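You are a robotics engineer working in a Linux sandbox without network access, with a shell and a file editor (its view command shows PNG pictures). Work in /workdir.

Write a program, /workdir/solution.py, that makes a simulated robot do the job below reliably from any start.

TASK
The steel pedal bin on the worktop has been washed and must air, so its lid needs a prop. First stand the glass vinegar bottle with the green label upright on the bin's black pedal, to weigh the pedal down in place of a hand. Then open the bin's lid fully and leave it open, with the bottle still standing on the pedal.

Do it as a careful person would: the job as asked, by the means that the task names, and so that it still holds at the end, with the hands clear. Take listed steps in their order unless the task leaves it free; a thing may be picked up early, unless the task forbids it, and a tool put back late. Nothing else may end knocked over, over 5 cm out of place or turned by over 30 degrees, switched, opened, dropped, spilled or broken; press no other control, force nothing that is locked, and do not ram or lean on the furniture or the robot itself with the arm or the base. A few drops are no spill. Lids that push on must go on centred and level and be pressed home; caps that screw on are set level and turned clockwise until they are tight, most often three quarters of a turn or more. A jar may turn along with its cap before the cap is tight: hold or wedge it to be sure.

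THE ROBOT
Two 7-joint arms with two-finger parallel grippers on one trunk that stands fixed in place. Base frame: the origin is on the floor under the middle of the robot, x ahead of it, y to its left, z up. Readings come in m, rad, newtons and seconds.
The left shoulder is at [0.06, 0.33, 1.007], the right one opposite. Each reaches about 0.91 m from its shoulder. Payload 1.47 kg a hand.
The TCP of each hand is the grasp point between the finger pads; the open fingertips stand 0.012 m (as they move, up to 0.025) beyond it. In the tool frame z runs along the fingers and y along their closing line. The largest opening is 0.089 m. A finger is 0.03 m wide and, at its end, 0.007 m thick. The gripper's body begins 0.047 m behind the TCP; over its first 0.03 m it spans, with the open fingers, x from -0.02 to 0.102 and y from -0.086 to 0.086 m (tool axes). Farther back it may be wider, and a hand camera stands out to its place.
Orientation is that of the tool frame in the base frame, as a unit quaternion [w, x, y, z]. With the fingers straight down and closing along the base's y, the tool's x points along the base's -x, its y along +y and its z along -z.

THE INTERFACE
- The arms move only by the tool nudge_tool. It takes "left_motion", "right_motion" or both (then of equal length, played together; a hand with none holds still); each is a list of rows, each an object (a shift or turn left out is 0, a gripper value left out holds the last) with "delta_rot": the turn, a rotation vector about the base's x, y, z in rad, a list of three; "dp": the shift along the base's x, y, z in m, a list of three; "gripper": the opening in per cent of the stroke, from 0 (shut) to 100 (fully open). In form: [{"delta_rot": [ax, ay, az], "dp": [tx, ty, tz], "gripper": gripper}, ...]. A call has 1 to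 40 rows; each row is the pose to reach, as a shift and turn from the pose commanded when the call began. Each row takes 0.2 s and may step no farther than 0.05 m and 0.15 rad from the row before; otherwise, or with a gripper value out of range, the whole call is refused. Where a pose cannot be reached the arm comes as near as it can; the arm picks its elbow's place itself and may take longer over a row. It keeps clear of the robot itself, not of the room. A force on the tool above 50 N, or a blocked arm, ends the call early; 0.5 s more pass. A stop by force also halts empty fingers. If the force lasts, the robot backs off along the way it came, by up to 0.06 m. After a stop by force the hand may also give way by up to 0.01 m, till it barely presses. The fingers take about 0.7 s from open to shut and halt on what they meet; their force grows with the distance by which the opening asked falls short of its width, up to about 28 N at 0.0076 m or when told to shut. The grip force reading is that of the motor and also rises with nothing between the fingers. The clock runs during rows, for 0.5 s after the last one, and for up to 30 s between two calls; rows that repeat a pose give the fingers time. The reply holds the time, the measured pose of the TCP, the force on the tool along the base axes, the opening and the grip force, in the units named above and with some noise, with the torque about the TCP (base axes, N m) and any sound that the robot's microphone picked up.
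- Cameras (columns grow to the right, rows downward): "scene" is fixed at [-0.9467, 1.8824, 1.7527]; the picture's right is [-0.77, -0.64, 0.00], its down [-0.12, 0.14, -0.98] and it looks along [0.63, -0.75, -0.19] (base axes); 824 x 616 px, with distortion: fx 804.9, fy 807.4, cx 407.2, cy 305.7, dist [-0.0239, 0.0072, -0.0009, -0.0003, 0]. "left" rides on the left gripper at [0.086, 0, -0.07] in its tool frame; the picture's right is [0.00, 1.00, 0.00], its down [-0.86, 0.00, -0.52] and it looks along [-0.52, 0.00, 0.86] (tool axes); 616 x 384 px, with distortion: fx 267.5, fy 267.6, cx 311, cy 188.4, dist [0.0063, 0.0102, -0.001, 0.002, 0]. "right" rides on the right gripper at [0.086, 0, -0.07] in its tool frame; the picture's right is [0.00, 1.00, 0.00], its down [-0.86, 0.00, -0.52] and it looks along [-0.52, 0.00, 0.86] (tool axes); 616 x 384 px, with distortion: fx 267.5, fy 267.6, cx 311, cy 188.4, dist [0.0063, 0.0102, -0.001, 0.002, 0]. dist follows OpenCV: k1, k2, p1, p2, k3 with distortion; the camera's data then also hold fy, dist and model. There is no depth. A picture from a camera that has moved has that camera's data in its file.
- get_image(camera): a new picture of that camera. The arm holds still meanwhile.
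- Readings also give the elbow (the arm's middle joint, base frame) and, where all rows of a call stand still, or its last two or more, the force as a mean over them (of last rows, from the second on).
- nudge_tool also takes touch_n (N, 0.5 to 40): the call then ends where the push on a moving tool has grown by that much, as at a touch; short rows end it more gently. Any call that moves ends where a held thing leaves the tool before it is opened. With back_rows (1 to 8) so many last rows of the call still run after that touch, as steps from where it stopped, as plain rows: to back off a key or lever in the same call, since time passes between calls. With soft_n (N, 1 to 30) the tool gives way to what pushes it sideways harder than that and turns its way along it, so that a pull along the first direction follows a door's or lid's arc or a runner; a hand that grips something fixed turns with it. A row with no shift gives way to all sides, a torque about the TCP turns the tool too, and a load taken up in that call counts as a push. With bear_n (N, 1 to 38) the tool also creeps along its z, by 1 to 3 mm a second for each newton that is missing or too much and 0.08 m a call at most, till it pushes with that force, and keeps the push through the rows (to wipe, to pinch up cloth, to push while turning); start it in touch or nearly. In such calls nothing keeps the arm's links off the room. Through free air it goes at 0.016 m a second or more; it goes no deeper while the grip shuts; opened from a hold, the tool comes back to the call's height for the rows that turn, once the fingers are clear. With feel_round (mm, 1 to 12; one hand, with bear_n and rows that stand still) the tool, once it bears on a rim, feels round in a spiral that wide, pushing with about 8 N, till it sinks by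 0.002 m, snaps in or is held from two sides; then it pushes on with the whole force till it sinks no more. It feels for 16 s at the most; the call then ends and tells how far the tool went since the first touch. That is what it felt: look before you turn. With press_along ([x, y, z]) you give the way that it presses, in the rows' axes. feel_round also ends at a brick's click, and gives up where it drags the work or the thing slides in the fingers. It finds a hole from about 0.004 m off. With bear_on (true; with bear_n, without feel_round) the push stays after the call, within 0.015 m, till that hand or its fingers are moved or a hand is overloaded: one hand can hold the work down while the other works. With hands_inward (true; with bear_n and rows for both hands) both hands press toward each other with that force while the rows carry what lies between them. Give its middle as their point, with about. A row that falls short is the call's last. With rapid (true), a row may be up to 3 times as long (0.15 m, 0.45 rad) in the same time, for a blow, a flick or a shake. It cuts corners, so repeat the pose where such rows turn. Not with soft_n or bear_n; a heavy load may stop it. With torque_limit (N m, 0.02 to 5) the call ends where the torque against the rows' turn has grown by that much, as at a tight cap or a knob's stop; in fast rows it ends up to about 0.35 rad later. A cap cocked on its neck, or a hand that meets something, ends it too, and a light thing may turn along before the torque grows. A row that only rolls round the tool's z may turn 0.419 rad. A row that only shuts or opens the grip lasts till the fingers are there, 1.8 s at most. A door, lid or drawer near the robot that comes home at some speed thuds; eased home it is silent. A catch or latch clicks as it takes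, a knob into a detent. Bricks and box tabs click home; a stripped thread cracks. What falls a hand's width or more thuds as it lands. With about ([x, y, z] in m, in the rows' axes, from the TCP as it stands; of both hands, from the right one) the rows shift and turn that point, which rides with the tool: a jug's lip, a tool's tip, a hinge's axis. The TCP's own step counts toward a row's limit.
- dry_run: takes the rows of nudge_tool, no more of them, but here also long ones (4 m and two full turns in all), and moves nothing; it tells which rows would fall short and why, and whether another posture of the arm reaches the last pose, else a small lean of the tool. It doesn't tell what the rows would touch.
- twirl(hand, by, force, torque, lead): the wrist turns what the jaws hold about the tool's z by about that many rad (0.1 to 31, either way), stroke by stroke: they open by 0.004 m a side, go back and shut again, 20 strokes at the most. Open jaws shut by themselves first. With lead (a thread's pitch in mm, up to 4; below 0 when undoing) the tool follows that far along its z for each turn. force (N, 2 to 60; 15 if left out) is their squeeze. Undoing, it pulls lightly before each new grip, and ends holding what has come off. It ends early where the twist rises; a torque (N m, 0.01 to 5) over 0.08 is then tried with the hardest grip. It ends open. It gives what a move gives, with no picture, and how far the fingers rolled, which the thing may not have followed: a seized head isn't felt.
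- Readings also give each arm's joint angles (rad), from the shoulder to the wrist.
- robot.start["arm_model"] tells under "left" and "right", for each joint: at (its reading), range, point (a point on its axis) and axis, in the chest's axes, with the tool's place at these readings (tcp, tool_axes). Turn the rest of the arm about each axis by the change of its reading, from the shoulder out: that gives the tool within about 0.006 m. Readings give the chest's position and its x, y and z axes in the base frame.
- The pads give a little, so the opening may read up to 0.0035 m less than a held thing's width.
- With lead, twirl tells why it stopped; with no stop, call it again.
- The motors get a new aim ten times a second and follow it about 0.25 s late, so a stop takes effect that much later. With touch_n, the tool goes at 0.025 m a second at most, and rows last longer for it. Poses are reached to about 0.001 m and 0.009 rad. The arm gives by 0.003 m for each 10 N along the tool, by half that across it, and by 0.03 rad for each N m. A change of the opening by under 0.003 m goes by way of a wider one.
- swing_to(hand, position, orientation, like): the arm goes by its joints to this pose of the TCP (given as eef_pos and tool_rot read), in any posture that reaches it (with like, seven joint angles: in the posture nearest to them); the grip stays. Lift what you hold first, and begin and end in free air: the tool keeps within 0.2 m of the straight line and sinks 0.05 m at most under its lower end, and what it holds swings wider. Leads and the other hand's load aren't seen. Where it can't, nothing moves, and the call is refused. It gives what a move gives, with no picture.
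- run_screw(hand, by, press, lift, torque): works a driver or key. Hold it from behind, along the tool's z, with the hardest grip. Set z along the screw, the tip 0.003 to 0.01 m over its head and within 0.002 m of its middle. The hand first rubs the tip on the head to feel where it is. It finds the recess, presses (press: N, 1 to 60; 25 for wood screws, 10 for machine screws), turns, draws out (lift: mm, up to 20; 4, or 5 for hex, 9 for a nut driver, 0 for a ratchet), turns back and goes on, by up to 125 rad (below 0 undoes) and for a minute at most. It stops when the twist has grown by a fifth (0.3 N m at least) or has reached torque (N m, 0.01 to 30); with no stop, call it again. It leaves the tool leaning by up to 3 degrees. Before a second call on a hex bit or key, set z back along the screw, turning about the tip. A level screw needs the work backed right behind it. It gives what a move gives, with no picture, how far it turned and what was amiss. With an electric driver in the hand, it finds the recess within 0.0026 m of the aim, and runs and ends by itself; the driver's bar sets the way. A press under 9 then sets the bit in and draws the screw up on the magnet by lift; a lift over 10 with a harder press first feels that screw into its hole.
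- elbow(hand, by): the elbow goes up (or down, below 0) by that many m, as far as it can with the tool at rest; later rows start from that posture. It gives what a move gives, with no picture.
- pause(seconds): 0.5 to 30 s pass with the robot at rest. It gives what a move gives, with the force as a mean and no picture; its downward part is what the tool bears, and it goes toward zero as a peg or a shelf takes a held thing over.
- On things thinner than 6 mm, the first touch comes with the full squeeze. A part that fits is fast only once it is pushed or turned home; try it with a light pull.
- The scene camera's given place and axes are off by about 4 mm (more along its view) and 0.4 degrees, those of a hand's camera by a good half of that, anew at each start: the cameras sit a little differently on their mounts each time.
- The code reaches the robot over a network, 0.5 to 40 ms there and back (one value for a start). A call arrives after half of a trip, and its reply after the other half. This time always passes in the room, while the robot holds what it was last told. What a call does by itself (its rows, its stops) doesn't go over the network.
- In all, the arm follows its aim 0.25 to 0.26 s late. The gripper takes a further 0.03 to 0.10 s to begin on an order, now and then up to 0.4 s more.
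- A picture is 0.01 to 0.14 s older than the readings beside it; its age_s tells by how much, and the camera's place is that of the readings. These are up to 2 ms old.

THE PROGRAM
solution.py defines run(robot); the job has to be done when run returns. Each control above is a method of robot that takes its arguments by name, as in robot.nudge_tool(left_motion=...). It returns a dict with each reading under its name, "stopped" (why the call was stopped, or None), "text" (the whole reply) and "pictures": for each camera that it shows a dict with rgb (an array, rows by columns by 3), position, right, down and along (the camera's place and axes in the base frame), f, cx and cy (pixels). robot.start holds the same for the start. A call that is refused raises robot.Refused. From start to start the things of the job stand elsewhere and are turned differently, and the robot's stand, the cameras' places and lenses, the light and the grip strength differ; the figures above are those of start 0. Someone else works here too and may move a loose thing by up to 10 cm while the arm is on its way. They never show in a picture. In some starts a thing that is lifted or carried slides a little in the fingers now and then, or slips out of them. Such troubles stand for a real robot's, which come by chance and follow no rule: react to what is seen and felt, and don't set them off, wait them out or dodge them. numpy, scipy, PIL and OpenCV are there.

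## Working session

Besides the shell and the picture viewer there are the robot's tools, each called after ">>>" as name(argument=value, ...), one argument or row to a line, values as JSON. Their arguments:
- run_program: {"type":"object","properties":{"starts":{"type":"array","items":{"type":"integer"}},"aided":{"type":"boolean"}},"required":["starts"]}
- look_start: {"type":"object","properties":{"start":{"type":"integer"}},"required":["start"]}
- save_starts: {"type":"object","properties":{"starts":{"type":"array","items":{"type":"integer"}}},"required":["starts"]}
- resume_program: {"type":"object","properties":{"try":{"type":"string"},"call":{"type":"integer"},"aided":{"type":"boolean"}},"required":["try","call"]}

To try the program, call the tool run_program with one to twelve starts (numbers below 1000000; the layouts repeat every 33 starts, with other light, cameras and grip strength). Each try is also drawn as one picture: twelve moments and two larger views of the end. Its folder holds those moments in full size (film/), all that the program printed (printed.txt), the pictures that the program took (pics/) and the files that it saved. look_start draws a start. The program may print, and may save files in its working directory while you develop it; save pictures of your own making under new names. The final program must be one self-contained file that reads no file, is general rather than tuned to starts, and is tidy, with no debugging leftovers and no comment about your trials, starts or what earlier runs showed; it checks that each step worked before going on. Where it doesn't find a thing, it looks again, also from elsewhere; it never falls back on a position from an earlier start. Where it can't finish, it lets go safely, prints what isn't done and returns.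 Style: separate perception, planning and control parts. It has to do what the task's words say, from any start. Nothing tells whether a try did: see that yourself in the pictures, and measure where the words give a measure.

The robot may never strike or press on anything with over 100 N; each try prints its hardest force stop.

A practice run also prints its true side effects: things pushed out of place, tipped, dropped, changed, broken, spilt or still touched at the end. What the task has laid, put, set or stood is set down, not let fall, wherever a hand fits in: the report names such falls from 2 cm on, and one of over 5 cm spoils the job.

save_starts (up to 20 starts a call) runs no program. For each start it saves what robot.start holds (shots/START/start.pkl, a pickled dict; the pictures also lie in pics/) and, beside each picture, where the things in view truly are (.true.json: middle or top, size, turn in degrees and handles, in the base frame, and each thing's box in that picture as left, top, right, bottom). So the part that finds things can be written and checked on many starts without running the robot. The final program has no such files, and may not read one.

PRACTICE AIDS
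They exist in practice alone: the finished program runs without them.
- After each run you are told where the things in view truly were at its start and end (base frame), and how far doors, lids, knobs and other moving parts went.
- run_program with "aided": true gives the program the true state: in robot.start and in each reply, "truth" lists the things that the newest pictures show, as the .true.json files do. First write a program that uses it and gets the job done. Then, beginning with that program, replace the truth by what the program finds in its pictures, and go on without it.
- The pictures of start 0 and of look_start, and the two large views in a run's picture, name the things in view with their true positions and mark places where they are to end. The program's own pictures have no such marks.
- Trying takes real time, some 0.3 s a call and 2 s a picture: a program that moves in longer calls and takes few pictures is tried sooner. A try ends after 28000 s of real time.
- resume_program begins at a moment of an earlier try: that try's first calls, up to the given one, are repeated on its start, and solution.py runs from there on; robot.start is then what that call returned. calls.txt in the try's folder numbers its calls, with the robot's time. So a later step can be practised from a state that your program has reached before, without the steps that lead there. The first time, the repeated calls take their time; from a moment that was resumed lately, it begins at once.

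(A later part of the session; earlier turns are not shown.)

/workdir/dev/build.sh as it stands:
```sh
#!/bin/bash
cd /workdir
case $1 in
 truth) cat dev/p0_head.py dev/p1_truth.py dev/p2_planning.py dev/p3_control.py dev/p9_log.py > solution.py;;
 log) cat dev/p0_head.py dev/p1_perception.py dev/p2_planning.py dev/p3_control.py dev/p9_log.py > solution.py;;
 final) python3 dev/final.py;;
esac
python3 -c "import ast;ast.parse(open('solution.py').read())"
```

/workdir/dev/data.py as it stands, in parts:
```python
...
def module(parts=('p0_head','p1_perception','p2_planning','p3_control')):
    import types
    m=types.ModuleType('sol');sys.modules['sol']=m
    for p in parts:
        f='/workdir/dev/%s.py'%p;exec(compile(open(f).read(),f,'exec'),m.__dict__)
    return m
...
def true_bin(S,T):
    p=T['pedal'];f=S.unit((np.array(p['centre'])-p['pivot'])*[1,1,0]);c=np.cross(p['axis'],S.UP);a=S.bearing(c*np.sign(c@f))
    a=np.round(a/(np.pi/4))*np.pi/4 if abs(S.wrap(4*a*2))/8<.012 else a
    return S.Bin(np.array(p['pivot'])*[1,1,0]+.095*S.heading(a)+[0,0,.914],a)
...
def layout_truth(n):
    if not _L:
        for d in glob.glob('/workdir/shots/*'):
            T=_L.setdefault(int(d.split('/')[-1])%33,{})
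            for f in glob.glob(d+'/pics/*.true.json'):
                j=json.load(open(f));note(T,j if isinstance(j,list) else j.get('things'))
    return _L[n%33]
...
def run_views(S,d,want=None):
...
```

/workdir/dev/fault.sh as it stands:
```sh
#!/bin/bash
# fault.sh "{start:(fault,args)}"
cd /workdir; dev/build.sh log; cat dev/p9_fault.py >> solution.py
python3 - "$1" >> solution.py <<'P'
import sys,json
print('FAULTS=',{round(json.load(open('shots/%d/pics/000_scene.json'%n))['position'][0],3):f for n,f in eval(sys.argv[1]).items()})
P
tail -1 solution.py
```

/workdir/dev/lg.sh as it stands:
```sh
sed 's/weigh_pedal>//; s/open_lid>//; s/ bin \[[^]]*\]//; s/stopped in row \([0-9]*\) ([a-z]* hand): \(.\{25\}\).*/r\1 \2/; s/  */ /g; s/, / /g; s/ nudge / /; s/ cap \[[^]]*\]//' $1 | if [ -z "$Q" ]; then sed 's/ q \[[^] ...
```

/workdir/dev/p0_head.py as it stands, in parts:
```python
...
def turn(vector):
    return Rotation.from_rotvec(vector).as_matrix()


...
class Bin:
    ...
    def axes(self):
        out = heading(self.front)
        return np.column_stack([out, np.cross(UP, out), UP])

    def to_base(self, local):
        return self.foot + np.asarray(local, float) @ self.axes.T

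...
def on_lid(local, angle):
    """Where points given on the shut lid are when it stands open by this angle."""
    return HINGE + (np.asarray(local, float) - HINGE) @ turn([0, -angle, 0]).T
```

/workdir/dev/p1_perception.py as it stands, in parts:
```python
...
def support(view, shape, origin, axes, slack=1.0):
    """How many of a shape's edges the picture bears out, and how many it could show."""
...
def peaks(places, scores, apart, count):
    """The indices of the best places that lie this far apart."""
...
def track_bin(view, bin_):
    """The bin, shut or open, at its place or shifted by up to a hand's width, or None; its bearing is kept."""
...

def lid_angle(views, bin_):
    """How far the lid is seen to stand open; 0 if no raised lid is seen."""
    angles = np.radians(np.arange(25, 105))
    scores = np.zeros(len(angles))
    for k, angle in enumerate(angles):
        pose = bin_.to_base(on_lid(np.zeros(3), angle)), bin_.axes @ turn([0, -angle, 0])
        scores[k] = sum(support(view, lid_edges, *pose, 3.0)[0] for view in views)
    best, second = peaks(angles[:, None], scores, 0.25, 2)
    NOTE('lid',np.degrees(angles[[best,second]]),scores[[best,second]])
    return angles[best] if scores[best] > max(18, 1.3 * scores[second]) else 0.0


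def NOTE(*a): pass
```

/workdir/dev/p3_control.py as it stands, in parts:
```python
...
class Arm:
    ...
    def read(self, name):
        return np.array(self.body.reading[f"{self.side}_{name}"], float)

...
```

>>> run_program(
  starts=[45,46,49,50,51,52],
  aided=true,
)

```text
start 45: the program ran to its end; ended at 262 s after 86 calls; force stops 0; side effects: none; picture: runs/022_start45/film.png
truly, at the start (base frame, m): condiment bottle middle [0.526, -0.746, 1.03], turned 64.0 degrees; pedal middle [0.44, -0.3, 0.953], turned to -0.0 degrees (shut 0.0, open 6.0); pedal bin lid middle [0.589, -0.3, 1.277], turned to -0.0 degrees (shut 0.0, open 94.0); pedal bin middle [0.59, -0.3, 1.086], turned -90.0 degrees
truly, at the end (base frame, m): condiment bottle middle [0.425, -0.315, 1.046], turned 50.0 degrees; pedal middle [0.441, -0.3, 0.925], turned to 6.5 degrees (shut 0.0, open 6.0); pedal bin lid middle [0.738, -0.3, 1.388], turned to 94.0 degrees (shut 0.0, open 94.0); lid middle [0.412, -0.315, 1.156], turned 50.0 degrees
truly, parts that move: pedal turns from 0 (shut) to 6 (open) degrees: -0 at the start, -0 to 6.5 on the way, 6.5 at the end; pedal bin lid turns from 0 (shut) to 94 (open) degrees: -0 at the start, -0 to 94 on the way, 94 at the end; middle drawer slides from 0 (shut) to 380 (open) mm: 0 at the start, 0 to 0 on the way, 0 at the end; plate cupboard door turns from 0 (shut) to 92 (open) degrees: 0 at the start, 0 to 0 on the way, 0 at the end
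FAULT ('off',)
Done: the bottle stands on the pedal and the lid is fully open.
86 calls; cpu 64 B [0.165 0.015 0.132] tilt 7 cap [0.178 0.015 0.242] bin [ 0.59 -0.3 ] lid 94.0

start 46: the program ran to its end; ended at 110 s after 35 calls; force stops 0; side effects: none; picture: runs/022_start46/film.png
truly, at the start (base frame, m): condiment bottle middle [0.384, -0.672, 1.03], turned -132.0 degrees; pedal middle [0.523, -0.382, 0.953], turned to -0.0 degrees (shut 0.0, open 6.0); pedal bin lid middle [0.629, -0.487, 1.277], turned to -0.0 degrees (shut 0.0, open 94.0); lid middle [0.384, -0.672, 1.141], turned -132.0 degrees; pedal bin middle [0.629, -0.488, 1.086], turned -135.0 degrees
truly, at the end (base frame, m): condiment bottle middle [0.439, -0.44, 1.03], turned -130.0 degrees; pedal middle [0.523, -0.382, 0.953], turned to -0.0 degrees (shut 0.0, open 6.0); pedal bin lid middle [0.629, -0.487, 1.277], turned to -0.0 degrees (shut 0.0, open 94.0); lid middle [0.439, -0.44, 1.141], turned -130.0 degrees
truly, parts that move: pedal turns from 0 (shut) to 6 (open) degrees: -0 at the start, -0 to -0 on the way, -0 at the end; pedal bin lid turns from 0 (shut) to 94 (open) degrees: -0 at the start, -0 to -0 on the way, -0 at the end; middle drawer slides from 0 (shut) to 380 (open) mm: 0 at the start, 0 to 0 on the way, 0 at the end
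FAULT ('off',)
Not done: the bottle does not prop the lid open (the lid is raised, but the bottle is not seen on the pedal).
35 calls; cpu 39 B [0.1688 0.1011 0.116 ] tilt 0 cap [0.1688 0.1011 0.227 ] bin [ 0.63  -0.488] lid -0.0

start 49: the program ran to its end; ended at 150 s after 48 calls; force stops 0; side effects: none; picture: runs/022_start49/film.png
truly, at the start (base frame, m): condiment bottle middle [0.399, -0.614, 1.03], turned -20.0 degrees; pedal middle [0.453, -0.382, 0.953], turned to -0.0 degrees (shut 0.0, open 6.0); pedal bin lid middle [0.558, -0.487, 1.277], turned to -0.0 degrees (shut 0.0, open 94.0); lid middle [0.399, -0.614, 1.141], turned -20.0 degrees; pedal bin middle [0.559, -0.488, 1.086], turned -135.0 degrees
truly, at the end (base frame, m): condiment bottle middle [0.433, -0.38, 1.046], turned -26.0 degrees; pedal middle [0.454, -0.383, 0.925], turned to 6.5 degrees (shut 0.0, open 6.0); pedal bin lid middle [0.663, -0.593, 1.388], turned to 94.0 degrees (shut 0.0, open 94.0); lid middle [0.424, -0.371, 1.156], turned -26.0 degrees
truly, parts that move: pedal turns from 0 (shut) to 6 (open) degrees: -0 at the start, -0 to 6.5 on the way, 6.5 at the end; pedal bin lid turns from 0 (shut) to 94 (open) degrees: -0 at the start, -0 to 94 on the way, 94 at the end; plate cupboard door turns from 0 (shut) to 92 (open) degrees: 0 at the start, 0 to 0 on the way, 0 at the end
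Done: the bottle stands on the pedal and the lid is fully open.
48 calls; cpu 33 B [0.1652 0.0127 0.132 ] tilt 7 cap [0.1779 0.0127 0.242 ] bin [ 0.559 -0.488] lid 94.0

start 50: the program ran to its end; ended at 149 s after 49 calls; force stops 0; side effects: none; picture: runs/022_start50/film.png
truly, at the start (base frame, m): condiment bottle middle [0.637, 0.452, 1.03], turned -83.0 degrees; pedal middle [0.382, 0.523, 0.953], turned to -0.0 degrees (shut 0.0, open 6.0); pedal bin lid middle [0.487, 0.629, 1.277], turned to -0.0 degrees (shut 0.0, open 94.0); lid middle [0.637, 0.452, 1.141], turned -83.0 degrees; pedal bin middle [0.488, 0.629, 1.086], turned -45.0 degrees
truly, at the end (base frame, m): condiment bottle middle [0.383, 0.501, 1.046], turned -82.0 degrees; pedal middle [0.383, 0.524, 0.925], turned to 6.5 degrees (shut 0.0, open 6.0); pedal bin lid middle [0.593, 0.734, 1.388], turned to 94.0 degrees (shut 0.0, open 94.0); lid middle [0.374, 0.492, 1.156], turned -82.0 degrees
truly, parts that move: pedal turns from 0 (shut) to 6 (open) degrees: -0 at the start, -0 to 6.5 on the way, 6.5 at the end; pedal bin lid turns from 0 (shut) to 94 (open) degrees: -0 at the start, -0 to 94 on the way, 94 at the end; middle drawer slides from 0 (shut) to 380 (open) mm: 0 at the start, 0 to 0 on the way, 0 at the end; plate cupboard door turns from 0 (shut) to 92 (open) degrees: 0 at the start, 0 to 0 on the way, 0 at the end
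Done: the bottle stands on the pedal and the lid is fully open.
49 calls; cpu 32 B [0.1652 0.017  0.132 ] tilt 7 cap [0.1779 0.017  0.242 ] bin [0.488 0.63 ] lid 94.0

start 51: the program ran to its end; ended at 148 s after 47 calls; force stops 0; side effects: none; picture: runs/022_start51/film.png
truly, at the start (base frame, m): condiment bottle middle [0.848, 0.228, 1.03], turned -151.0 degrees; pedal middle [0.523, 0.382, 0.953], turned to -0.0 degrees (shut 0.0, open 6.0); pedal bin lid middle [0.629, 0.487, 1.277], turned to -0.0 degrees (shut 0.0, open 94.0); pedal bin middle [0.629, 0.488, 1.086], turned -45.0 degrees
truly, at the end (base frame, m): condiment bottle middle [0.525, 0.359, 1.046], turned -129.0 degrees; pedal middle [0.524, 0.383, 0.925], turned to 6.5 degrees (shut 0.0, open 6.0); pedal bin lid middle [0.734, 0.593, 1.388], turned to 94.0 degrees (shut 0.0, open 94.0); lid middle [0.516, 0.35, 1.156], turned -129.0 degrees
truly, parts that move: pedal turns from 0 (shut) to 6 (open) degrees: -0 at the start, -0 to 6.5 on the way, 6.5 at the end; pedal bin lid turns from 0 (shut) to 94 (open) degrees: -0 at the start, -0 to 94 on the way, 94 at the end; middle drawer slides from 0 (shut) to 380 (open) mm: 0 at the start, 0 to 0 on the way, 0 at the end; plate cupboard door turns from 0 (shut) to 92 (open) degrees: 0 at the start, 0 to 0 on the way, 0 at the end
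Done: the bottle stands on the pedal and the lid is fully open.
47 calls; cpu 30 B [0.1652 0.017  0.132 ] tilt 7 cap [0.1779 0.017  0.242 ] bin [0.63  0.488] lid 94.0

start 52: the program ran to its end; ended at 148 s after 46 calls; force stops 0; side effects: none; picture: runs/022_start52/film.png
truly, at the start (base frame, m): condiment bottle middle [0.655, 0.269, 1.03], turned 9.0 degrees; pedal middle [0.453, 0.382, 0.953], turned to -0.0 degrees (shut 0.0, open 6.0); pedal bin lid middle [0.558, 0.487, 1.277], turned to -0.0 degrees (shut 0.0, open 94.0); lid middle [0.655, 0.269, 1.141], turned 9.0 degrees; pedal bin middle [0.559, 0.488, 1.086], turned -45.0 degrees
truly, at the end (base frame, m): condiment bottle middle [0.455, 0.359, 1.046], turned 19.0 degrees; pedal middle [0.454, 0.383, 0.925], turned to 6.5 degrees (shut 0.0, open 6.0); pedal bin lid middle [0.663, 0.593, 1.388], turned to 94.0 degrees (shut 0.0, open 94.0); lid middle [0.446, 0.35, 1.156], turned 19.0 degrees
truly, parts that move: pedal turns from 0 (shut) to 6 (open) degrees: -0 at the start, -0 to 6.5 on the way, 6.5 at the end; pedal bin lid turns from 0 (shut) to 94 (open) degrees: -0 at the start, -0 to 94 on the way, 94 at the end; middle drawer slides from 0 (shut) to 380 (open) mm: 0 at the start, 0 to 0 on the way, 0 at the end; plate cupboard door turns from 0 (shut) to 92 (open) degrees: 0 at the start, 0 to 0 on the way, 0 at the end
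Done: the bottle stands on the pedal and the lid is fully open.
46 calls; cpu 33 B [0.1645 0.0177 0.132 ] tilt 7 cap [0.1772 0.0177 0.242 ] bin [0.559 0.488] lid 94.0
```

```bash
cd /workdir; dev/lg.sh runs/022_start46/log.txt | tail -32 | cut -c1-200; echo; grep -h -A0 '\.\. lid' runs/022_start45/log.txt runs/019_start39/log.txt runs/019_start40/log.txt runs/019_start41/log.txt; echo true; grep -h '\.\. lid' runs/01[678]*/log.txt runs/02[012]*/log.txt | tr -s ' ' | sort -t'[' -k3 -n | head -14; for n in 49 50 51 52; do grep -A1 'IMG.* open_lid B' runs/022_start$n/log.txt | grep fb; done
```

```text
FAULT ('off',)
25 t86 r plan_opening>travel>travel p [0.4579 -0.3245 1.2561] F [0.0 0.1 0.1] T [0.01 -0.02 0.0] w 0.0528 B [0.1688 0.1011 0.116 ] tilt 0 lid -0.0 
 PLAN right cost 0.91 rise 0.00 dev 0.01 Opening(skew=np.float64(0.2617993877991494) first_pitch=np.float64(0.4363323129985824) last_pitch=np.float64(0.17453292519943295) lever=0.2)
26 t88 r plan_opening>grip p [0.4579 -0.3244 1.2562] F [0.2 -0.3 0.1] T [-0.01 -0.01 0.01] w 0.0 B [0.1688 0.1011 0.116 ] tilt 0 lid -0.0 
27 IMG right open_lid B [0.1688 0.1011 0.116 ] tilt 0 lid -0.0
 .. fb 0/41 2/21
28 IMG right inspect B [0.1688 0.1011 0.116 ] tilt 0 lid -0.0
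29 IMG scene inspect B [0.1688 0.1011 0.116 ] tilt 0 lid -0.0
30 t94 r inspect>look_at>travel>travel p [0.4114 -0.2669 1.3446] F [-0.3 0.1 0.1] T [0.01 -0.02 -0.02] w 0.0 B [0.1688 0.1011 0.116 ] tilt 0 lid -0.0 
 PLAN right cost 0.07 rise 0.00 dev 0.03 
31 IMG right inspect>look_at B [0.1688 0.1011 0.116 ] tilt 0 lid -0.0
 .. track 70/120 [-2. 0.3 -0.9] 70.1 70.2 0.0009
 .. lid [32. 47.] [37. 15.4]
 .. fb 0/39 20/80
 .. fb 0/39 20/80
 .. end None
32 t102 r inspect>look_at>travel>travel p [0.329 -0.4247 1.3446] F [0.2 0.0 0.2] T [-0.03 0.0 0.04] w 0.0 B [0.1688 0.1011 0.116 ] tilt 0 lid -0.0 
 PLAN right cost 0.05 rise 0.00 dev 0.02 
33 IMG right inspect>look_at B [0.1688 0.1011 0.116 ] tilt 0 lid -0.0
 .. track 77/120 [-9.5 -5.3 -4.1] 76.8 77.0 0.0005
 .. lid [ 34. 104.] [37.8 21.3]
 .. fb 0/39 26/80
 .. fb 0/39 26/80
 .. end None
34 t110 r inspect>look_at>travel>travel p [0.4448 -0.2521 1.339] F [-0.3 0.0 -0.3] T [0.01 -0.01 -0.01] w 0.0 B [0.1688 0.1011 0.116 ] tilt 0 lid -0.0 
 PLAN right cost 0.81 rise 0.00 dev 0.05 
35 IMG right inspect>look_at B [0.1688 0.1011 0.116 ] tilt 0 lid -0.0
 .. track 67/120 [8.9 5.5 3.8] 66.8 66.3 0.0009
 .. lid [32. 99.] [40.7 24.5]
 .. fb 0/39 13/80
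 .. fb 0/39 13/80
 .. end None

     .. lid [82. 46.] [35.7 31.5]
--
     .. lid [78. 46.] [38.5 31.8]
--
     .. lid [79. 47.] [39.7 33.2]
--
     .. lid [96. 47.] [99.6 37.7]
--
     .. lid [90. 29.] [77.1 43.1]
--
     .. lid [100.  35.] [34.  30.5]
--
     .. lid [ 38. 101.] [40.5 39.2]
--
     .. lid [94. 79.] [93.3 43.9]
--
     .. lid [68. 53.] [107.4  38.5]
--
     .. lid [94. 71.] [90.6 46.3]
true
 .. lid [82. 46.] [35.7 31.5]
 .. lid [32. 47.] [37. 15.4]
 .. lid [ 34. 104.] [37.8 21.3]
 .. lid [78. 46.] [38.5 31.8]
 .. lid [79. 47.] [39.7 33.2]
 .. lid [32. 99.] [40.7 24.5]
 .. lid [92. 33.] [63. 33.6]
 .. lid [94. 79.] [68.4 27.4]
 .. lid [91. 32.] [71.2 27.1]
 .. lid [92. 31.] [71.3 36.7]
 .. lid [92. 77.] [72.9 34.3]
 .. lid [91. 66.] [73.7 45. ]
 .. lid [92. 74.] [76.7 49.5]
 .. lid [95. 80.] [77.6 28.8]
     .. fb 37/41 13/23
     .. fb 38/41 15/23
     .. fb 38/41 14/23
     .. fb 39/41 9/22
```

```bash
cd /workdir; cat > dev/t_lid.py <<'P'
import sys;sys.path.insert(0,'/workdir/dev')
from data import *
np.set_printoptions(precision=0,suppress=True,linewidth=250)
S=module();S.NOTE=lambda *a:None
for d in sys.argv[1:]:
    if not os.path.exists(d+'/views.json'): continue
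    b,f,V=run_views(S,d,lambda s,k:'inspect' in s)
    grp=[];prev=-9
    for v in V:
        if 'look_at' not in v['step'] and v['camera']!='scene': grp=[]
        grp.append(v['view'])
        if 'look_at' in v['step']:
            K=v['known']
            if 'pedal' not in K: K=layout_truth(int(d.split('start')[1]));now='?'
            else: now=K['pedal bin lid']['now']
            B=S.true_bin=true_bin(S,K);B=S.track_bin(v['view'],B) or B
            A=np.radians(np.r_[0,np.arange(25,105)]);sc=[];
            for a in A:
                pose=B.to_base(S.on_lid(np.zeros(3),a)),B.axes@S.turn([0,-a,0])
                sc.append(np.sum([S.support(w,S.lid_edges,*pose,3.0) for w in grp],0))
            sc=np.array(sc);i,j=np.array(S.peaks(A[1:,None],sc[1:,0],.25,2))+1
            print(d[5:],len(grp),'true',now,'shut',sc[0],'best',np.degrees(A[i]).round(),sc[i],'second',sc[j],'ratio %.2f'%(sc[i,0]/sc[0,0]),flush=True)
P
nproc; ls -d runs/01[6789]_* runs/02[012]_* | xargs -P 4 -n 6 python3 dev/t_lid.py 2>&1 | awk '{print $NF, $0}' | sort -n | cut -d' ' -f2- | head -50
```

```text
2
022_start45 5 true -0.0 shut [166. 302.] best 79.0 [ 40. 172.] second [ 33. 186.] ratio 0.24
022_start46 5 true -0.0 shut [166. 310.] best 32.0 [ 41. 202.] second [ 24. 164.] ratio 0.25
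022_start45 4 true -0.0 shut [150. 246.] best 79.0 [ 39. 149.] second [ 32. 164.] ratio 0.26
019_start40 4 true -0.0 shut [133. 209.] best 38.0 [ 41. 217.] second [ 38. 174.] ratio 0.31
022_start46 4 true -0.0 shut [117. 262.] best 34.0 [ 38. 181.] second [ 21. 165.] ratio 0.32
022_start45 3 true -0.0 shut [109. 197.] best 79.0 [ 36. 137.] second [ 31. 147.] ratio 0.33
022_start46 3 true -0.0 shut [ 97. 199.] best 32.0 [ 37. 157.] second [ 15. 135.] ratio 0.38
019_start40 3 true -0.0 shut [ 85. 139.] best 100.0 [ 34. 133.] second [ 30. 152.] ratio 0.40
021_start46 5 true 94.0 shut [130. 246.] best 93.0 [ 93. 171.] second [ 55. 172.] ratio 0.71
018_start2008 3 true ? shut [ 72. 135.] best 93.0 [ 63. 133.] second [ 34. 154.] ratio 0.86
021_start46 3 true 94.0 shut [ 77. 135.] best 93.0 [ 70. 132.] second [ 36. 155.] ratio 0.91
021_start48 3 true 94.0 shut [ 83. 134.] best 92.0 [ 78. 133.] second [ 49. 143.] ratio 0.94
020_start38 3 true 94.0 shut [ 74. 133.] best 91.0 [ 71. 130.] second [ 27. 152.] ratio 0.96
021_start45 5 true 94.0 shut [121. 242.] best 96.0 [118. 168.] second [ 59. 168.] ratio 0.97
019_start39 3 true 94.0 shut [ 73. 130.] best 91.0 [ 80. 130.] second [ 50. 162.] ratio 1.09
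018_start2003 3 true ? shut [ 61. 121.] best 94.0 [67. 98.] second [27. 97.] ratio 1.10
016_start19 3 true 94.0 shut [ 74. 132.] best 92.0 [ 83. 129.] second [ 35. 157.] ratio 1.12
017_start1014 3 true 94.0 shut [ 67. 125.] best 92.0 [ 75. 132.] second [ 34. 133.] ratio 1.12
018_start2010 3 true ? shut [ 72. 133.] best 96.0 [ 81. 132.] second [ 46. 144.] ratio 1.13
019_start33 3 true 94.0 shut [ 77. 134.] best 95.0 [ 87. 126.] second [ 44. 122.] ratio 1.13
019_start40 3 true 94.0 shut [ 79. 137.] best 93.0 [ 91. 122.] second [ 41. 135.] ratio 1.16
020_start40 3 true 94.0 shut [ 80. 138.] best 93.0 [ 94. 122.] second [ 39. 134.] ratio 1.17
017_start1019 3 true 94.0 shut [ 70. 133.] best 92.0 [ 83. 131.] second [ 47. 141.] ratio 1.19
019_start36 3 true 94.0 shut [ 78. 134.] best 94.0 [ 94. 131.] second [ 45. 141.] ratio 1.20
017_start1012 3 true 94.0 shut [ 72. 134.] best 93.0 [ 88. 128.] second [ 26. 129.] ratio 1.21
020_start37 3 true 94.0 shut [ 72. 135.] best 95.0 [ 87. 132.] second [ 45. 140.] ratio 1.21
021_start45 4 true 94.0 shut [ 90. 182.] best 96.0 [109. 142.] second [ 44. 142.] ratio 1.21
022_start51 3 true 94.0 shut [ 77. 133.] best 95.0 [ 93. 131.] second [ 34. 151.] ratio 1.22
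019_start34 3 true 94.0 shut [ 67. 115.] best 95.0 [ 84. 133.] second [ 35. 141.] ratio 1.25
016_start20 3 true 94.0 shut [ 76. 137.] best 93.0 [ 95. 136.] second [ 47. 154.] ratio 1.26
017_start1015 3 true 94.0 shut [ 85. 150.] best 95.0 [109. 145.] second [ 44. 167.] ratio 1.28
017_start1021 3 true 94.0 shut [ 75. 135.] best 93.0 [ 97. 139.] second [ 41. 144.] ratio 1.29
018_start2001 3 true ? shut [ 73. 134.] best 95.0 [ 94. 131.] second [ 45. 139.] ratio 1.29
016_start21 3 true 94.0 shut [ 70. 133.] best 93.0 [ 91. 129.] second [ 29. 151.] ratio 1.30
017_start1020 3 true 94.0 shut [ 66. 122.] best 93.0 [ 87. 121.] second [ 43. 132.] ratio 1.33
017_start1017 3 true 94.0 shut [ 70. 135.] best 96.0 [ 95. 132.] second [ 50. 143.] ratio 1.34
018_start2002 3 true ? shut [ 66. 136.] best 93.0 [ 89. 132.] second [ 47. 154.] ratio 1.34
018_start2005 3 true ? shut [ 94. 156.] best 94.0 [130. 164.] second [ 53. 180.] ratio 1.38
020_start55 3 true 94.0 shut [ 69. 135.] best 94.0 [ 97. 130.] second [ 33. 151.] ratio 1.40
018_start2006 3 true ? shut [ 69. 134.] best 95.0 [ 97. 132.] second [ 43. 147.] ratio 1.41
019_start42 3 true 94.0 shut [ 73. 137.] best 94.0 [103. 132.] second [ 31. 152.] ratio 1.41
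018_start2004 3 true ? shut [ 57. 109.] best 94.0 [ 81. 132.] second [ 24. 134.] ratio 1.43
022_start50 3 true 94.0 shut [ 68. 119.] best 93.0 [ 97. 129.] second [ 42. 165.] ratio 1.43
022_start52 3 true 94.0 shut [ 60. 132.] best 95.0 [ 86. 131.] second [ 45. 144.] ratio 1.43
020_start42 3 true 94.0 shut [ 69. 134.] best 94.0 [ 99. 129.] second [ 32. 144.] ratio 1.44
020_start43 3 true 94.0 shut [ 70. 132.] best 95.0 [100. 130.] second [ 41. 156.] ratio 1.44
021_start45 3 true 94.0 shut [ 69. 136.] best 96.0 [100. 131.] second [ 37. 146.] ratio 1.45
022_start45 3 true 94.0 shut [ 69. 135.] best 96.0 [100. 131.] second [ 38. 151.] ratio 1.45
017_start1018 3 true 94.0 shut [ 66. 131.] best 94.0 [ 98. 131.] second [ 38. 155.] ratio 1.49
021_start46 4 true 94.0 shut [ 49. 185.] best 94.0 [ 73. 159.] second [ 54. 161.] ratio 1.50
```

```bash
cd /workdir; python3 - <<'P'
def sub(f,a,b):
    s=open(f).read();assert s.count(a)==1,(f,a,s.count(a));open(f,'w').write(s.replace(a,b))
p1='dev/p1_perception.py'
sub(p1,'''def lid_angle(views, bin_):
    """How far the lid is seen to stand open; 0 if no raised lid is seen."""
    angles = np.radians(np.arange(25, 105))
    scores = np.zeros(len(angles))
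    for k, angle in enumerate(angles):
        pose = bin_.to_base(on_lid(np.zeros(3), angle)), bin_.axes @ turn([0, -angle, 0])
        scores[k] = sum(support(view, lid_edges, *pose, 3.0)[0] for view in views)
    best, second = peaks(angles[:, None], scores, 0.25, 2)
    NOTE('lid',np.degrees(angles[[best,second]]),scores[[best,second]])
    return angles[best] if scores[best] > max(18, 1.3 * scores[second]) else 0.0
''','''def lid_support(views, bin_, angle):
    pose = bin_.to_base(on_lid(np.zeros(3), angle)), bin_.axes @ turn([0, -angle, 0])
    return sum(support(view, lid_edges, *pose, 3.0)[0] for view in views)


def lid_angle(views, bin_):
    """How far the lid is seen to stand open; 0 if no raised lid is seen."""
    angles = np.radians(np.arange(25, 105))
    scores = np.array([lid_support(views, bin_, angle) for angle in angles])
    best, second = peaks(angles[:, None], scores, 0.25, 2)
    shut = lid_support(views, bin_, 0.0)  # the open bin's rim bears out a good part of this too
    NOTE('lid',np.degrees(angles[[best,second]]),scores[[best,second]],shut)
    return angles[best] if scores[best] > max(18, 1.3 * scores[second], 0.55 * shut) else 0.0
''')
P
grep -h FAULT runs/019_start*/printed.txt; dev/fault.sh "{46:('off',),53:('tab',.03),54:('nopush',)}"
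```

```text
FAULT ('bottle', -0.03, 0.07)
FAULT ('bin', -0.06, -0.05)
FAULT ('high', 0.006)
FAULT ('high', 0.011)
FAULT ('redo',)
FAULT ('tab', 0.02)
FAULT ('nopush',)
FAULT ('stage',)
FAULTS= {0.349: ('off',), -0.117: ('tab', 0.03), -0.06: ('nopush',)}
```

>>> run_program(
  starts=[46,53,54],
  aided=true,
)

```text
start 46: the program ran to its end; ended at 220 s after 81 calls; force stops 0; side effects: none; picture: runs/023_start46/film.png
truly, at the start (base frame, m): condiment bottle middle [0.384, -0.672, 1.03], turned -132.0 degrees; pedal middle [0.523, -0.382, 0.953], turned to -0.0 degrees (shut 0.0, open 6.0); pedal bin lid middle [0.629, -0.487, 1.277], turned to -0.0 degrees (shut 0.0, open 94.0); lid middle [0.384, -0.672, 1.141], turned -132.0 degrees; pedal bin middle [0.629, -0.488, 1.086], turned -135.0 degrees
truly, at the end (base frame, m): condiment bottle middle [0.499, -0.386, 1.046], turned -127.0 degrees; pedal middle [0.524, -0.383, 0.925], turned to 6.5 degrees (shut 0.0, open 6.0); pedal bin lid middle [0.734, -0.593, 1.388], turned to 94.0 degrees (shut 0.0, open 94.0); lid middle [0.49, -0.377, 1.156], turned -127.0 degrees
truly, parts that move: pedal turns from 0 (shut) to 6 (open) degrees: -0 at the start, -0 to 6.5 on the way, 6.5 at the end; pedal bin lid turns from 0 (shut) to 94 (open) degrees: -0 at the start, -0 to 94 on the way, 94 at the end; middle drawer slides from 0 (shut) to 380 (open) mm: 0 at the start, 0 to 0 on the way, 0 at the end; plate cupboard door turns from 0 (shut) to 92 (open) degrees: 0 at the start, 0 to 0 on the way, 0 at the end
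FAULT ('off',)
Done: the bottle stands on the pedal and the lid is fully open.
81 calls; cpu 37 B [0.1645 0.0205 0.132 ] tilt 7 cap [0.1772 0.0205 0.242 ] bin [ 0.63  -0.488] lid 94.0

start 53: the program ran to its end; ended at 276 s after 98 calls; force stops 0; side effects: none; picture: runs/023_start53/film.png
truly, at the start (base frame, m): condiment bottle middle [0.815, 0.344, 1.03], turned 34.0 degrees; pedal middle [0.453, 0.523, 0.953], turned to -0.0 degrees (shut 0.0, open 6.0); pedal bin lid middle [0.558, 0.629, 1.277], turned to -0.0 degrees (shut 0.0, open 94.0); pedal bin middle [0.559, 0.629, 1.086], turned -45.0 degrees
truly, at the end (base frame, m): condiment bottle middle [0.453, 0.502, 1.046], turned 35.0 degrees; pedal middle [0.454, 0.524, 0.925], turned to 6.5 degrees (shut 0.0, open 6.0); pedal bin lid middle [0.663, 0.734, 1.388], turned to 94.0 degrees (shut 0.0, open 94.0); lid middle [0.444, 0.493, 1.156], turned 35.0 degrees
truly, parts that move: pedal turns from 0 (shut) to 6 (open) degrees: -0 at the start, -0 to 6.5 on the way, 6.5 at the end; pedal bin lid turns from 0 (shut) to 94 (open) degrees: -0 at the start, -0 to 94 on the way, 94 at the end; middle drawer slides from 0 (shut) to 380 (open) mm: 0 at the start, 0 to 0 on the way, 0 at the end; plate cupboard door turns from 0 (shut) to 92 (open) degrees: 0 at the start, 0 to 0 on the way, 0 at the end
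FAULT ('tab', 0.03)
Done: the bottle stands on the pedal and the lid is fully open.
98 calls; cpu 37 B [0.1652 0.0156 0.132 ] tilt 7 cap [0.1779 0.0156 0.242 ] bin [0.559 0.63 ] lid 94.0

start 54: the program ran to its end; ended at 159 s after 57 calls; force stops 0; side effects: none; picture: runs/023_start54/film.png
truly, at the start (base frame, m): condiment bottle middle [0.848, 0.202, 1.03], turned 115.0 degrees; pedal middle [0.523, 0.382, 0.953], turned to -0.0 degrees (shut 0.0, open 6.0); pedal bin lid middle [0.629, 0.487, 1.277], turned to -0.0 degrees (shut 0.0, open 94.0); pedal bin middle [0.629, 0.488, 1.086], turned -45.0 degrees
truly, at the end (base frame, m): condiment bottle middle [0.524, 0.36, 1.046], turned 124.0 degrees; pedal middle [0.524, 0.383, 0.925], turned to 6.5 degrees (shut 0.0, open 6.0); pedal bin lid middle [0.734, 0.593, 1.388], turned to 94.0 degrees (shut 0.0, open 94.0); lid middle [0.515, 0.351, 1.156], turned 124.0 degrees
truly, parts that move: pedal turns from 0 (shut) to 6 (open) degrees: -0 at the start, -0 to 6.5 on the way, 6.5 at the end; pedal bin lid turns from 0 (shut) to 94 (open) degrees: -0 at the start, -0 to 94 on the way, 94 at the end; middle drawer slides from 0 (shut) to 380 (open) mm: 0 at the start, 0 to 0 on the way, 0 at the end; plate cupboard door turns from 0 (shut) to 92 (open) degrees: 0 at the start, 0 to 0 on the way, 0 at the end
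FAULT ('nopush',)
Done: the bottle stands on the pedal and the lid is fully open.
57 calls; cpu 20 B [0.1652 0.0156 0.132 ] tilt 7 cap [0.1779 0.0156 0.242 ] bin [0.63  0.488] lid 94.0
```

```bash
cd /workdir; dev/lg.sh runs/023_start53/log.txt | sed -n '/FAULT/,$p' | sed 's/ T \[[^]]*\]//; s/np.float64//g' | cut -c1-190
```

```text
FAULT ('tab' 0.03)
35 t92 l raise_lid>reach p [0.428 0.493 1.2429] F [-0.8 -0.8 1.1] w 0.0 B [0.1525 0.017 0.16 ] tilt 0 lid -0.0 
36 t100 l raise_lid p [0.4584 0.5246 1.3988] F [1.1 -0.1 -1.1] w 0.0 B [0.1525 0.017 0.16 ] tilt 0 lid -0.0 
37 t107 l raise_lid p [0.5238 0.5898 1.4778] F [0.5 -1.7 0.2] w 0.0 B [0.1525 0.017 0.16 ] tilt 0 lid -0.0 
38 t109 pause l raise_lid p [0.5237 0.5898 1.4778] F [0.6 0.3 -1.3] w 0.0 q B [0.1525 0.017 0.16 ] tilt 0 lid -0.0 
39 t111 l push_lid p [0.5333 0.6005 1.4222] F [0.4 0.0 0.9] w 0.0 B [0.1525 0.017 0.16 ] tilt 0 lid -0.0 
40 t118 l push_lid p [0.6024 0.6679 1.453] F [-0.3 -1.0 0.3] w 0.0 B [0.1525 0.017 0.16 ] tilt 0 lid -0.0 
41 t126 l push_lid p [0.617 0.6844 1.4534] F [-0.8 -0.7 0.2] w 0.0 B [0.1525 0.017 0.16 ] tilt 0 lid -0.0 
42 t130 l push_lid p [0.6243 0.692 1.453] F [0.1 -0.3 -0.2] w 0.0 B [0.1525 0.017 0.16 ] tilt 0 lid -0.0 
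43 t134 l push_lid p [0.4744 0.5416 1.4728] F [0.3 0.1 -0.2] w 0.0 B [0.1525 0.017 0.16 ] tilt 0 lid -0.0 
44 IMG left inspect B [0.1525 0.017 0.16 ] tilt 0 lid -0.0
45 IMG scene inspect B [0.1525 0.017 0.16 ] tilt 0 lid -0.0
46 t139 l inspect>look_at>travel>travel p [0.3214 0.3872 1.3481] F [0.2 -0.6 0.4] w 0.0 B [0.1525 0.017 0.16 ] tilt 0 lid -0.0 
 PLAN left cost 0.07 rise 0.00 dev 0.02 
47 IMG left inspect>look_at B [0.1525 0.017 0.16 ] tilt 0 lid -0.0
 .. track 68/112 [-31.6 0.8 -0.1] 68.2 71.0 0.0018
 .. lid [89. 44.] [37.1 32.3] 86.8
 .. fb 4/40 45/80
 .. fb 4/40 45/80
 .. end None
48 t145 l inspect>look_at>travel>travel p [0.4273 0.3463 1.3453] F [-0.3 -0.7 -0.1] w 0.0 B [0.1525 0.017 0.16 ] tilt 0 lid -0.0 
 PLAN left cost 0.41 rise 0.00 dev 0.03 
49 IMG left inspect>look_at B [0.1525 0.017 0.16 ] tilt 0 lid -0.0
 .. track 77/116 [-3.2 -1.9 -1.1] 77.0 76.8 0.0001
 .. lid [87. 44.] [37.9 31.4] 111.0
 .. fb 1/40 12/80
 .. fb 1/40 12/80
 .. end None
50 t152 l inspect>look_at>travel>travel p [0.2852 0.496 1.3457] F [-0.2 -0.8 0.2] w 0.0 B [0.1525 0.017 0.16 ] tilt 0 lid -0.0 
 PLAN left cost 0.44 rise 0.00 dev 0.01 
51 IMG left inspect>look_at B [0.1525 0.017 0.16 ] tilt 0 lid -0.0
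 .. track 73/118 [ 2.2 3.3 -0.2] 72.6 71.6 0.0004
 .. lid [89. 41.] [39.4 33.7] 159.9
 .. fb 0/39 23/80
 .. fb 0/39 23/80
 .. end None
52 IMG scene open_lid B [0.1525 0.017 0.16 ] tilt 0 lid -0.0
 .. place [0.5639 0.6274 0.9125] [66.2 20.1]
53 t159 l survey>survey_bin>look_at>travel>travel p [0.3654 0.4298 1.3137] F [-1.5 0.0 0.2] w 0.0 B [0.1525 0.017 0.16 ] tilt 0 lid -0.0 
 PLAN left cost 1.15 rise 0.00 dev 0.02 
54 IMG left survey>survey_bin>look_at B [0.1525 0.017 0.16 ] tilt 0 lid -0.0
 .. fitbin 84/132
 .. yaw [15.2 11.8]
 .. track 72/112 [-0.5 -1.9 -0.9] 71.8 71.3 0.0
55 t165 l survey>look_at>travel>travel p [0.4717 0.3237 1.3127] F [0.8 0.0 -0.4] w 0.0 B [0.1525 0.017 0.16 ] tilt 0 lid -0.0 
 PLAN left cost 0.04 rise 0.00 dev 0.01 
56 IMG left survey>look_at B [0.1525 0.017 0.16 ] tilt 0 lid -0.0
 .. fitbin 73/112
 .. yaw [17.7 14.7]
 .. track 64/88 [0.3908 0.9083 0.1277] 63.6 63.2 0.0007
 .. fb 11/40 13/80
 .. fb 37/39 61/80
57 t173 l plan_carry>travel>travel p [0.4201 0.4452 1.288] F [-0.2 -0.2 0.3] w 0.0 B [0.1525 0.017 0.16 ] tilt 0 lid -0.0 
 PLAN left cost 1.19 rise 0.00 dev 0.01 Carry(pitch=(0.8726646259971648) pick_yaw=(0.9406707396898912) swivel=(-0.1532489760275242) flank=1 to_pedal=True)
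58 t175 l pick>grip p [0.4201 0.4452 1.288] F [0.1 0.2 -0.6] w 0.0664 B [0.1525 0.017 0.16 ] tilt 0 lid -0.0 
59 IMG left pick>close_in B [0.1525 0.017 0.16 ] tilt 0 lid -0.0
 .. fb 38/40 39/54
 .. sight [1.8 4. 0.5]
60 t178 l pick>close_in>reach p [0.4456 0.4818 1.2314] F [-0.3 0.2 1.0] w 0.0664 B [0.1525 0.017 0.16 ] tilt 0 lid -0.0 
61 IMG left pick>close_in B [0.1525 0.017 0.16 ] tilt 0 lid -0.0
 .. fb 37/40 39/50
 .. sight [-0.8178 -0.9848 0.7867]
62 t180 l pick>close_in>reach p [0.4563 0.4981 1.202] F [-0.4 0.3 0.2] w 0.0664 B [0.1525 0.017 0.16 ] tilt 0 lid -0.0 
63 t181 l pick>close_in>reach p [0.4565 0.4968 1.2031] F [-0.4 0.0 0.0] w 0.0664 B [0.1525 0.017 0.16 ] tilt 0 lid -0.0 
64 IMG left pick>close_in B [0.1525 0.017 0.16 ] tilt 0 lid -0.0
 .. fb 34/40 37/50
 .. sight [-0.4968 -0.5897 0.3585]
65 IMG scene pick>close_in B [0.1525 0.017 0.16 ] tilt 0 lid -0.0
 .. moved? 19 here 83
66 t186 l pick>close_in>reach p [0.4693 0.5128 1.1761] F [-0.9 -0.6 0.8] w 0.0664 B [0.1525 0.017 0.16 ] tilt 0 lid -0.0 
67 t187 l pick>close_in>reach p [0.4679 0.5128 1.1755] F [-0.6 0.8 -0.4] w 0.0664 B [0.1525 0.017 0.16 ] tilt 0 lid -0.0 
68 t189 l pick>grip p [0.4678 0.5129 1.1756] F [-1.4 1.1 0.5] w 0.0306 B [0.1518 0.0177 0.161 ] tilt 0 lid -0.0 
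69 t191 l bring>carry p [0.4675 0.5119 1.1934] F [-0.8 -0.2 -7.5] w 0.0306 B [0.1532 0.0191 0.178 ] tilt 0 lid -0.0 
70 IMG left bring>watch B [0.1532 0.0191 0.178 ] tilt 0 lid -0.0
 .. held 34/44
 .. slide 0.048
71 t194 l bring>carry p [0.4561 0.5008 1.1885] F [0.1 0.5 -8.4] w 0.0306 B [0.1688 0.0177 0.173 ] tilt 0 lid -0.0 
72 t196 l bring>carry p [0.4554 0.4995 1.1895] F [-0.1 0.4 -9.4] w 0.0306 B [0.1709 0.0184 0.174 ] tilt 1 lid -0.0 
73 IMG left bring>watch B [0.1709 0.0184 0.174 ] tilt 1 lid -0.0
 .. held 35/46
 .. slide 0.0255
 .. track 51/74 [-1.3 -1.7 -0.9] 50.5 50.4 0.0001
74 t198 l bring>carry p [0.4596 0.5058 1.1888] F [-0.2 -0.1 -8.1] w 0.0306 B [0.1624 0.017 0.174 ] tilt 1 lid -0.0 
75 t201 l bring>set_against_wall p [0.4599 0.5058 1.1885] F [0.1 -0.4 -8.0] w 0.0306 B [0.1581 0.017 0.173 ] tilt 3 lid -0.0 
76 t207 l bring>set_against_wall>set_down p [0.4591 0.5051 1.1771] F [-0.4 -0.4 -6.7] w 0.0306 B [0.1581 0.017 0.162 ] tilt 3 lid -0.0 STOP r25 the force on the tool cha
77 t208 l bring>set_against_wall>set_down p [0.4594 0.5052 1.1771] F [-0.7 -0.5 -4.4] w 0.0306 B [0.1581 0.017 0.162 ] tilt 3 lid -0.0 
78 t210 l bring>set_against_wall>set_down p [0.4591 0.5057 1.1769] F [-0.4 -0.2 -3.8] w 0.0308 B [0.1581 0.017 0.161 ] tilt 3 lid -0.0 
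79 t212 l bring>release>grip p [0.4591 0.505 1.1769] F [-1.4 0.1 0.8] w 0.0526 B [0.1525 0.0156 0.16 ] tilt 0 lid -0.0 
80 t215 l bring>release p [0.4173 0.4637 1.2608] F [0.0 -0.6 -0.1] w 0.0526 B [0.1525 0.0156 0.16 ] tilt 0 lid -0.0 
81 IMG left weigh_pedal B [0.1525 0.0156 0.16 ] tilt 0 lid -0.0
 .. track 60/90 [-0.7 0.4 2.3] 59.9 60.0 0.0001
 .. fb 38/40 31/44
 .. stands [0.1524 0.0146 0.0442]
82 t223 l plan_opening>travel>travel p [0.3954 0.4602 1.2596] F [-0.7 1.0 0.3] w 0.0526 B [0.1525 0.0156 0.16 ] tilt 0 lid -0.0 
 PLAN left cost 0.45 rise 0.00 dev 0.01 Opening(skew=(0.0) first_pitch=(0.4363323129985824) last_pitch=(0.17453292519943295) lever=0.2)
83 t225 l plan_opening>grip p [0.3954 0.4602 1.2597] F [-0.5 -0.5 0.0] w 0.0 B [0.1525 0.0156 0.16 ] tilt 0 lid -0.0 
84 t227 l raise_lid>get_under_tab>reach p [0.4502 0.5176 1.2432] F [0.5 -0.5 0.5] w 0.0 B [0.1525 0.0156 0.16 ] tilt 0 lid -0.0 
85 t228 l raise_lid>get_under_tab>reach p [0.4493 0.5157 1.2441] F [0.2 -0.3 0.2] w 0.0 B [0.1525 0.0156 0.16 ] tilt 0 lid -0.0 
86 t232 l raise_lid>get_under_tab p [0.4546 0.5211 1.2439] F [-0.4 0.4 0.7] w 0.0 B [0.1525 0.0156 0.16 ] tilt 0 lid -0.0 STOP r15 the force on the tool cha
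 .. gap 0.0047
87 t233 l raise_lid>get_under_tab>reach p [0.449 0.5151 1.2429] F [-0.8 0.5 -0.1] w 0.0 B [0.1525 0.0156 0.16 ] tilt 0 lid -0.0 
88 t242 l raise_lid p [0.4791 0.5463 1.3993] F [-0.2 -0.7 0.1] w 0.0 B [0.1596 0.0156 0.146 ] tilt 3 lid 33.7 
89 t248 l raise_lid p [0.5446 0.6114 1.4775] F [0.4 -0.5 0.2] w 0.0 B [0.1652 0.0156 0.132 ] tilt 7 lid 68.2 
90 t250 pause l raise_lid p [0.5446 0.6114 1.4775] F [-0.1 0.7 -0.3] w 0.0 q B [0.1652 0.0156 0.132 ] tilt 7 lid 68.2 
91 t252 l push_lid p [0.5554 0.6203 1.4214] F [0.0 -0.3 -0.4] w 0.0 B [0.1652 0.0156 0.132 ] tilt 7 lid 68.2 
92 t259 l push_lid p [0.6212 0.6904 1.453] F [0.4 0.6 0.8] w 0.0 B [0.1652 0.0156 0.132 ] tilt 7 lid 87.6 
93 t267 l push_lid p [0.6392 0.7053 1.4518] F [-0.2 -0.1 -0.7] w 0.0 B [0.1652 0.0156 0.132 ] tilt 7 lid 94.0 STOP r38 the force on the tool cha
94 t270 l push_lid p [0.4946 0.5624 1.4727] F [0.4 0.4 -0.9] w 0.0 B [0.1652 0.0156 0.132 ] tilt 7 lid 94.0 
95 IMG left inspect B [0.1652 0.0156 0.132 ] tilt 7 lid 94.0
96 IMG scene inspect B [0.1652 0.0156 0.132 ] tilt 7 lid 94.0
97 t276 l inspect>look_at>travel>travel p [0.3431 0.4062 1.3456] F [-0.2 -0.4 0.5] w 0.0 B [0.1652 0.0156 0.132 ] tilt 7 lid 94.0 
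 PLAN left cost 0.06 rise 0.00 dev 0.01 
98 IMG left inspect>look_at B [0.1652 0.0156 0.132 ] tilt 7 lid 94.0
 .. track 75/116 [-3.9 0.5 -0.3] 75.3 75.2 0.0005
 .. lid [92. 77.] [94. 31.] 75.4
 .. fb 35/37 63/80
 .. fb 35/37 63/80
 .. end [0.1513 0.0147 0.0432]
```

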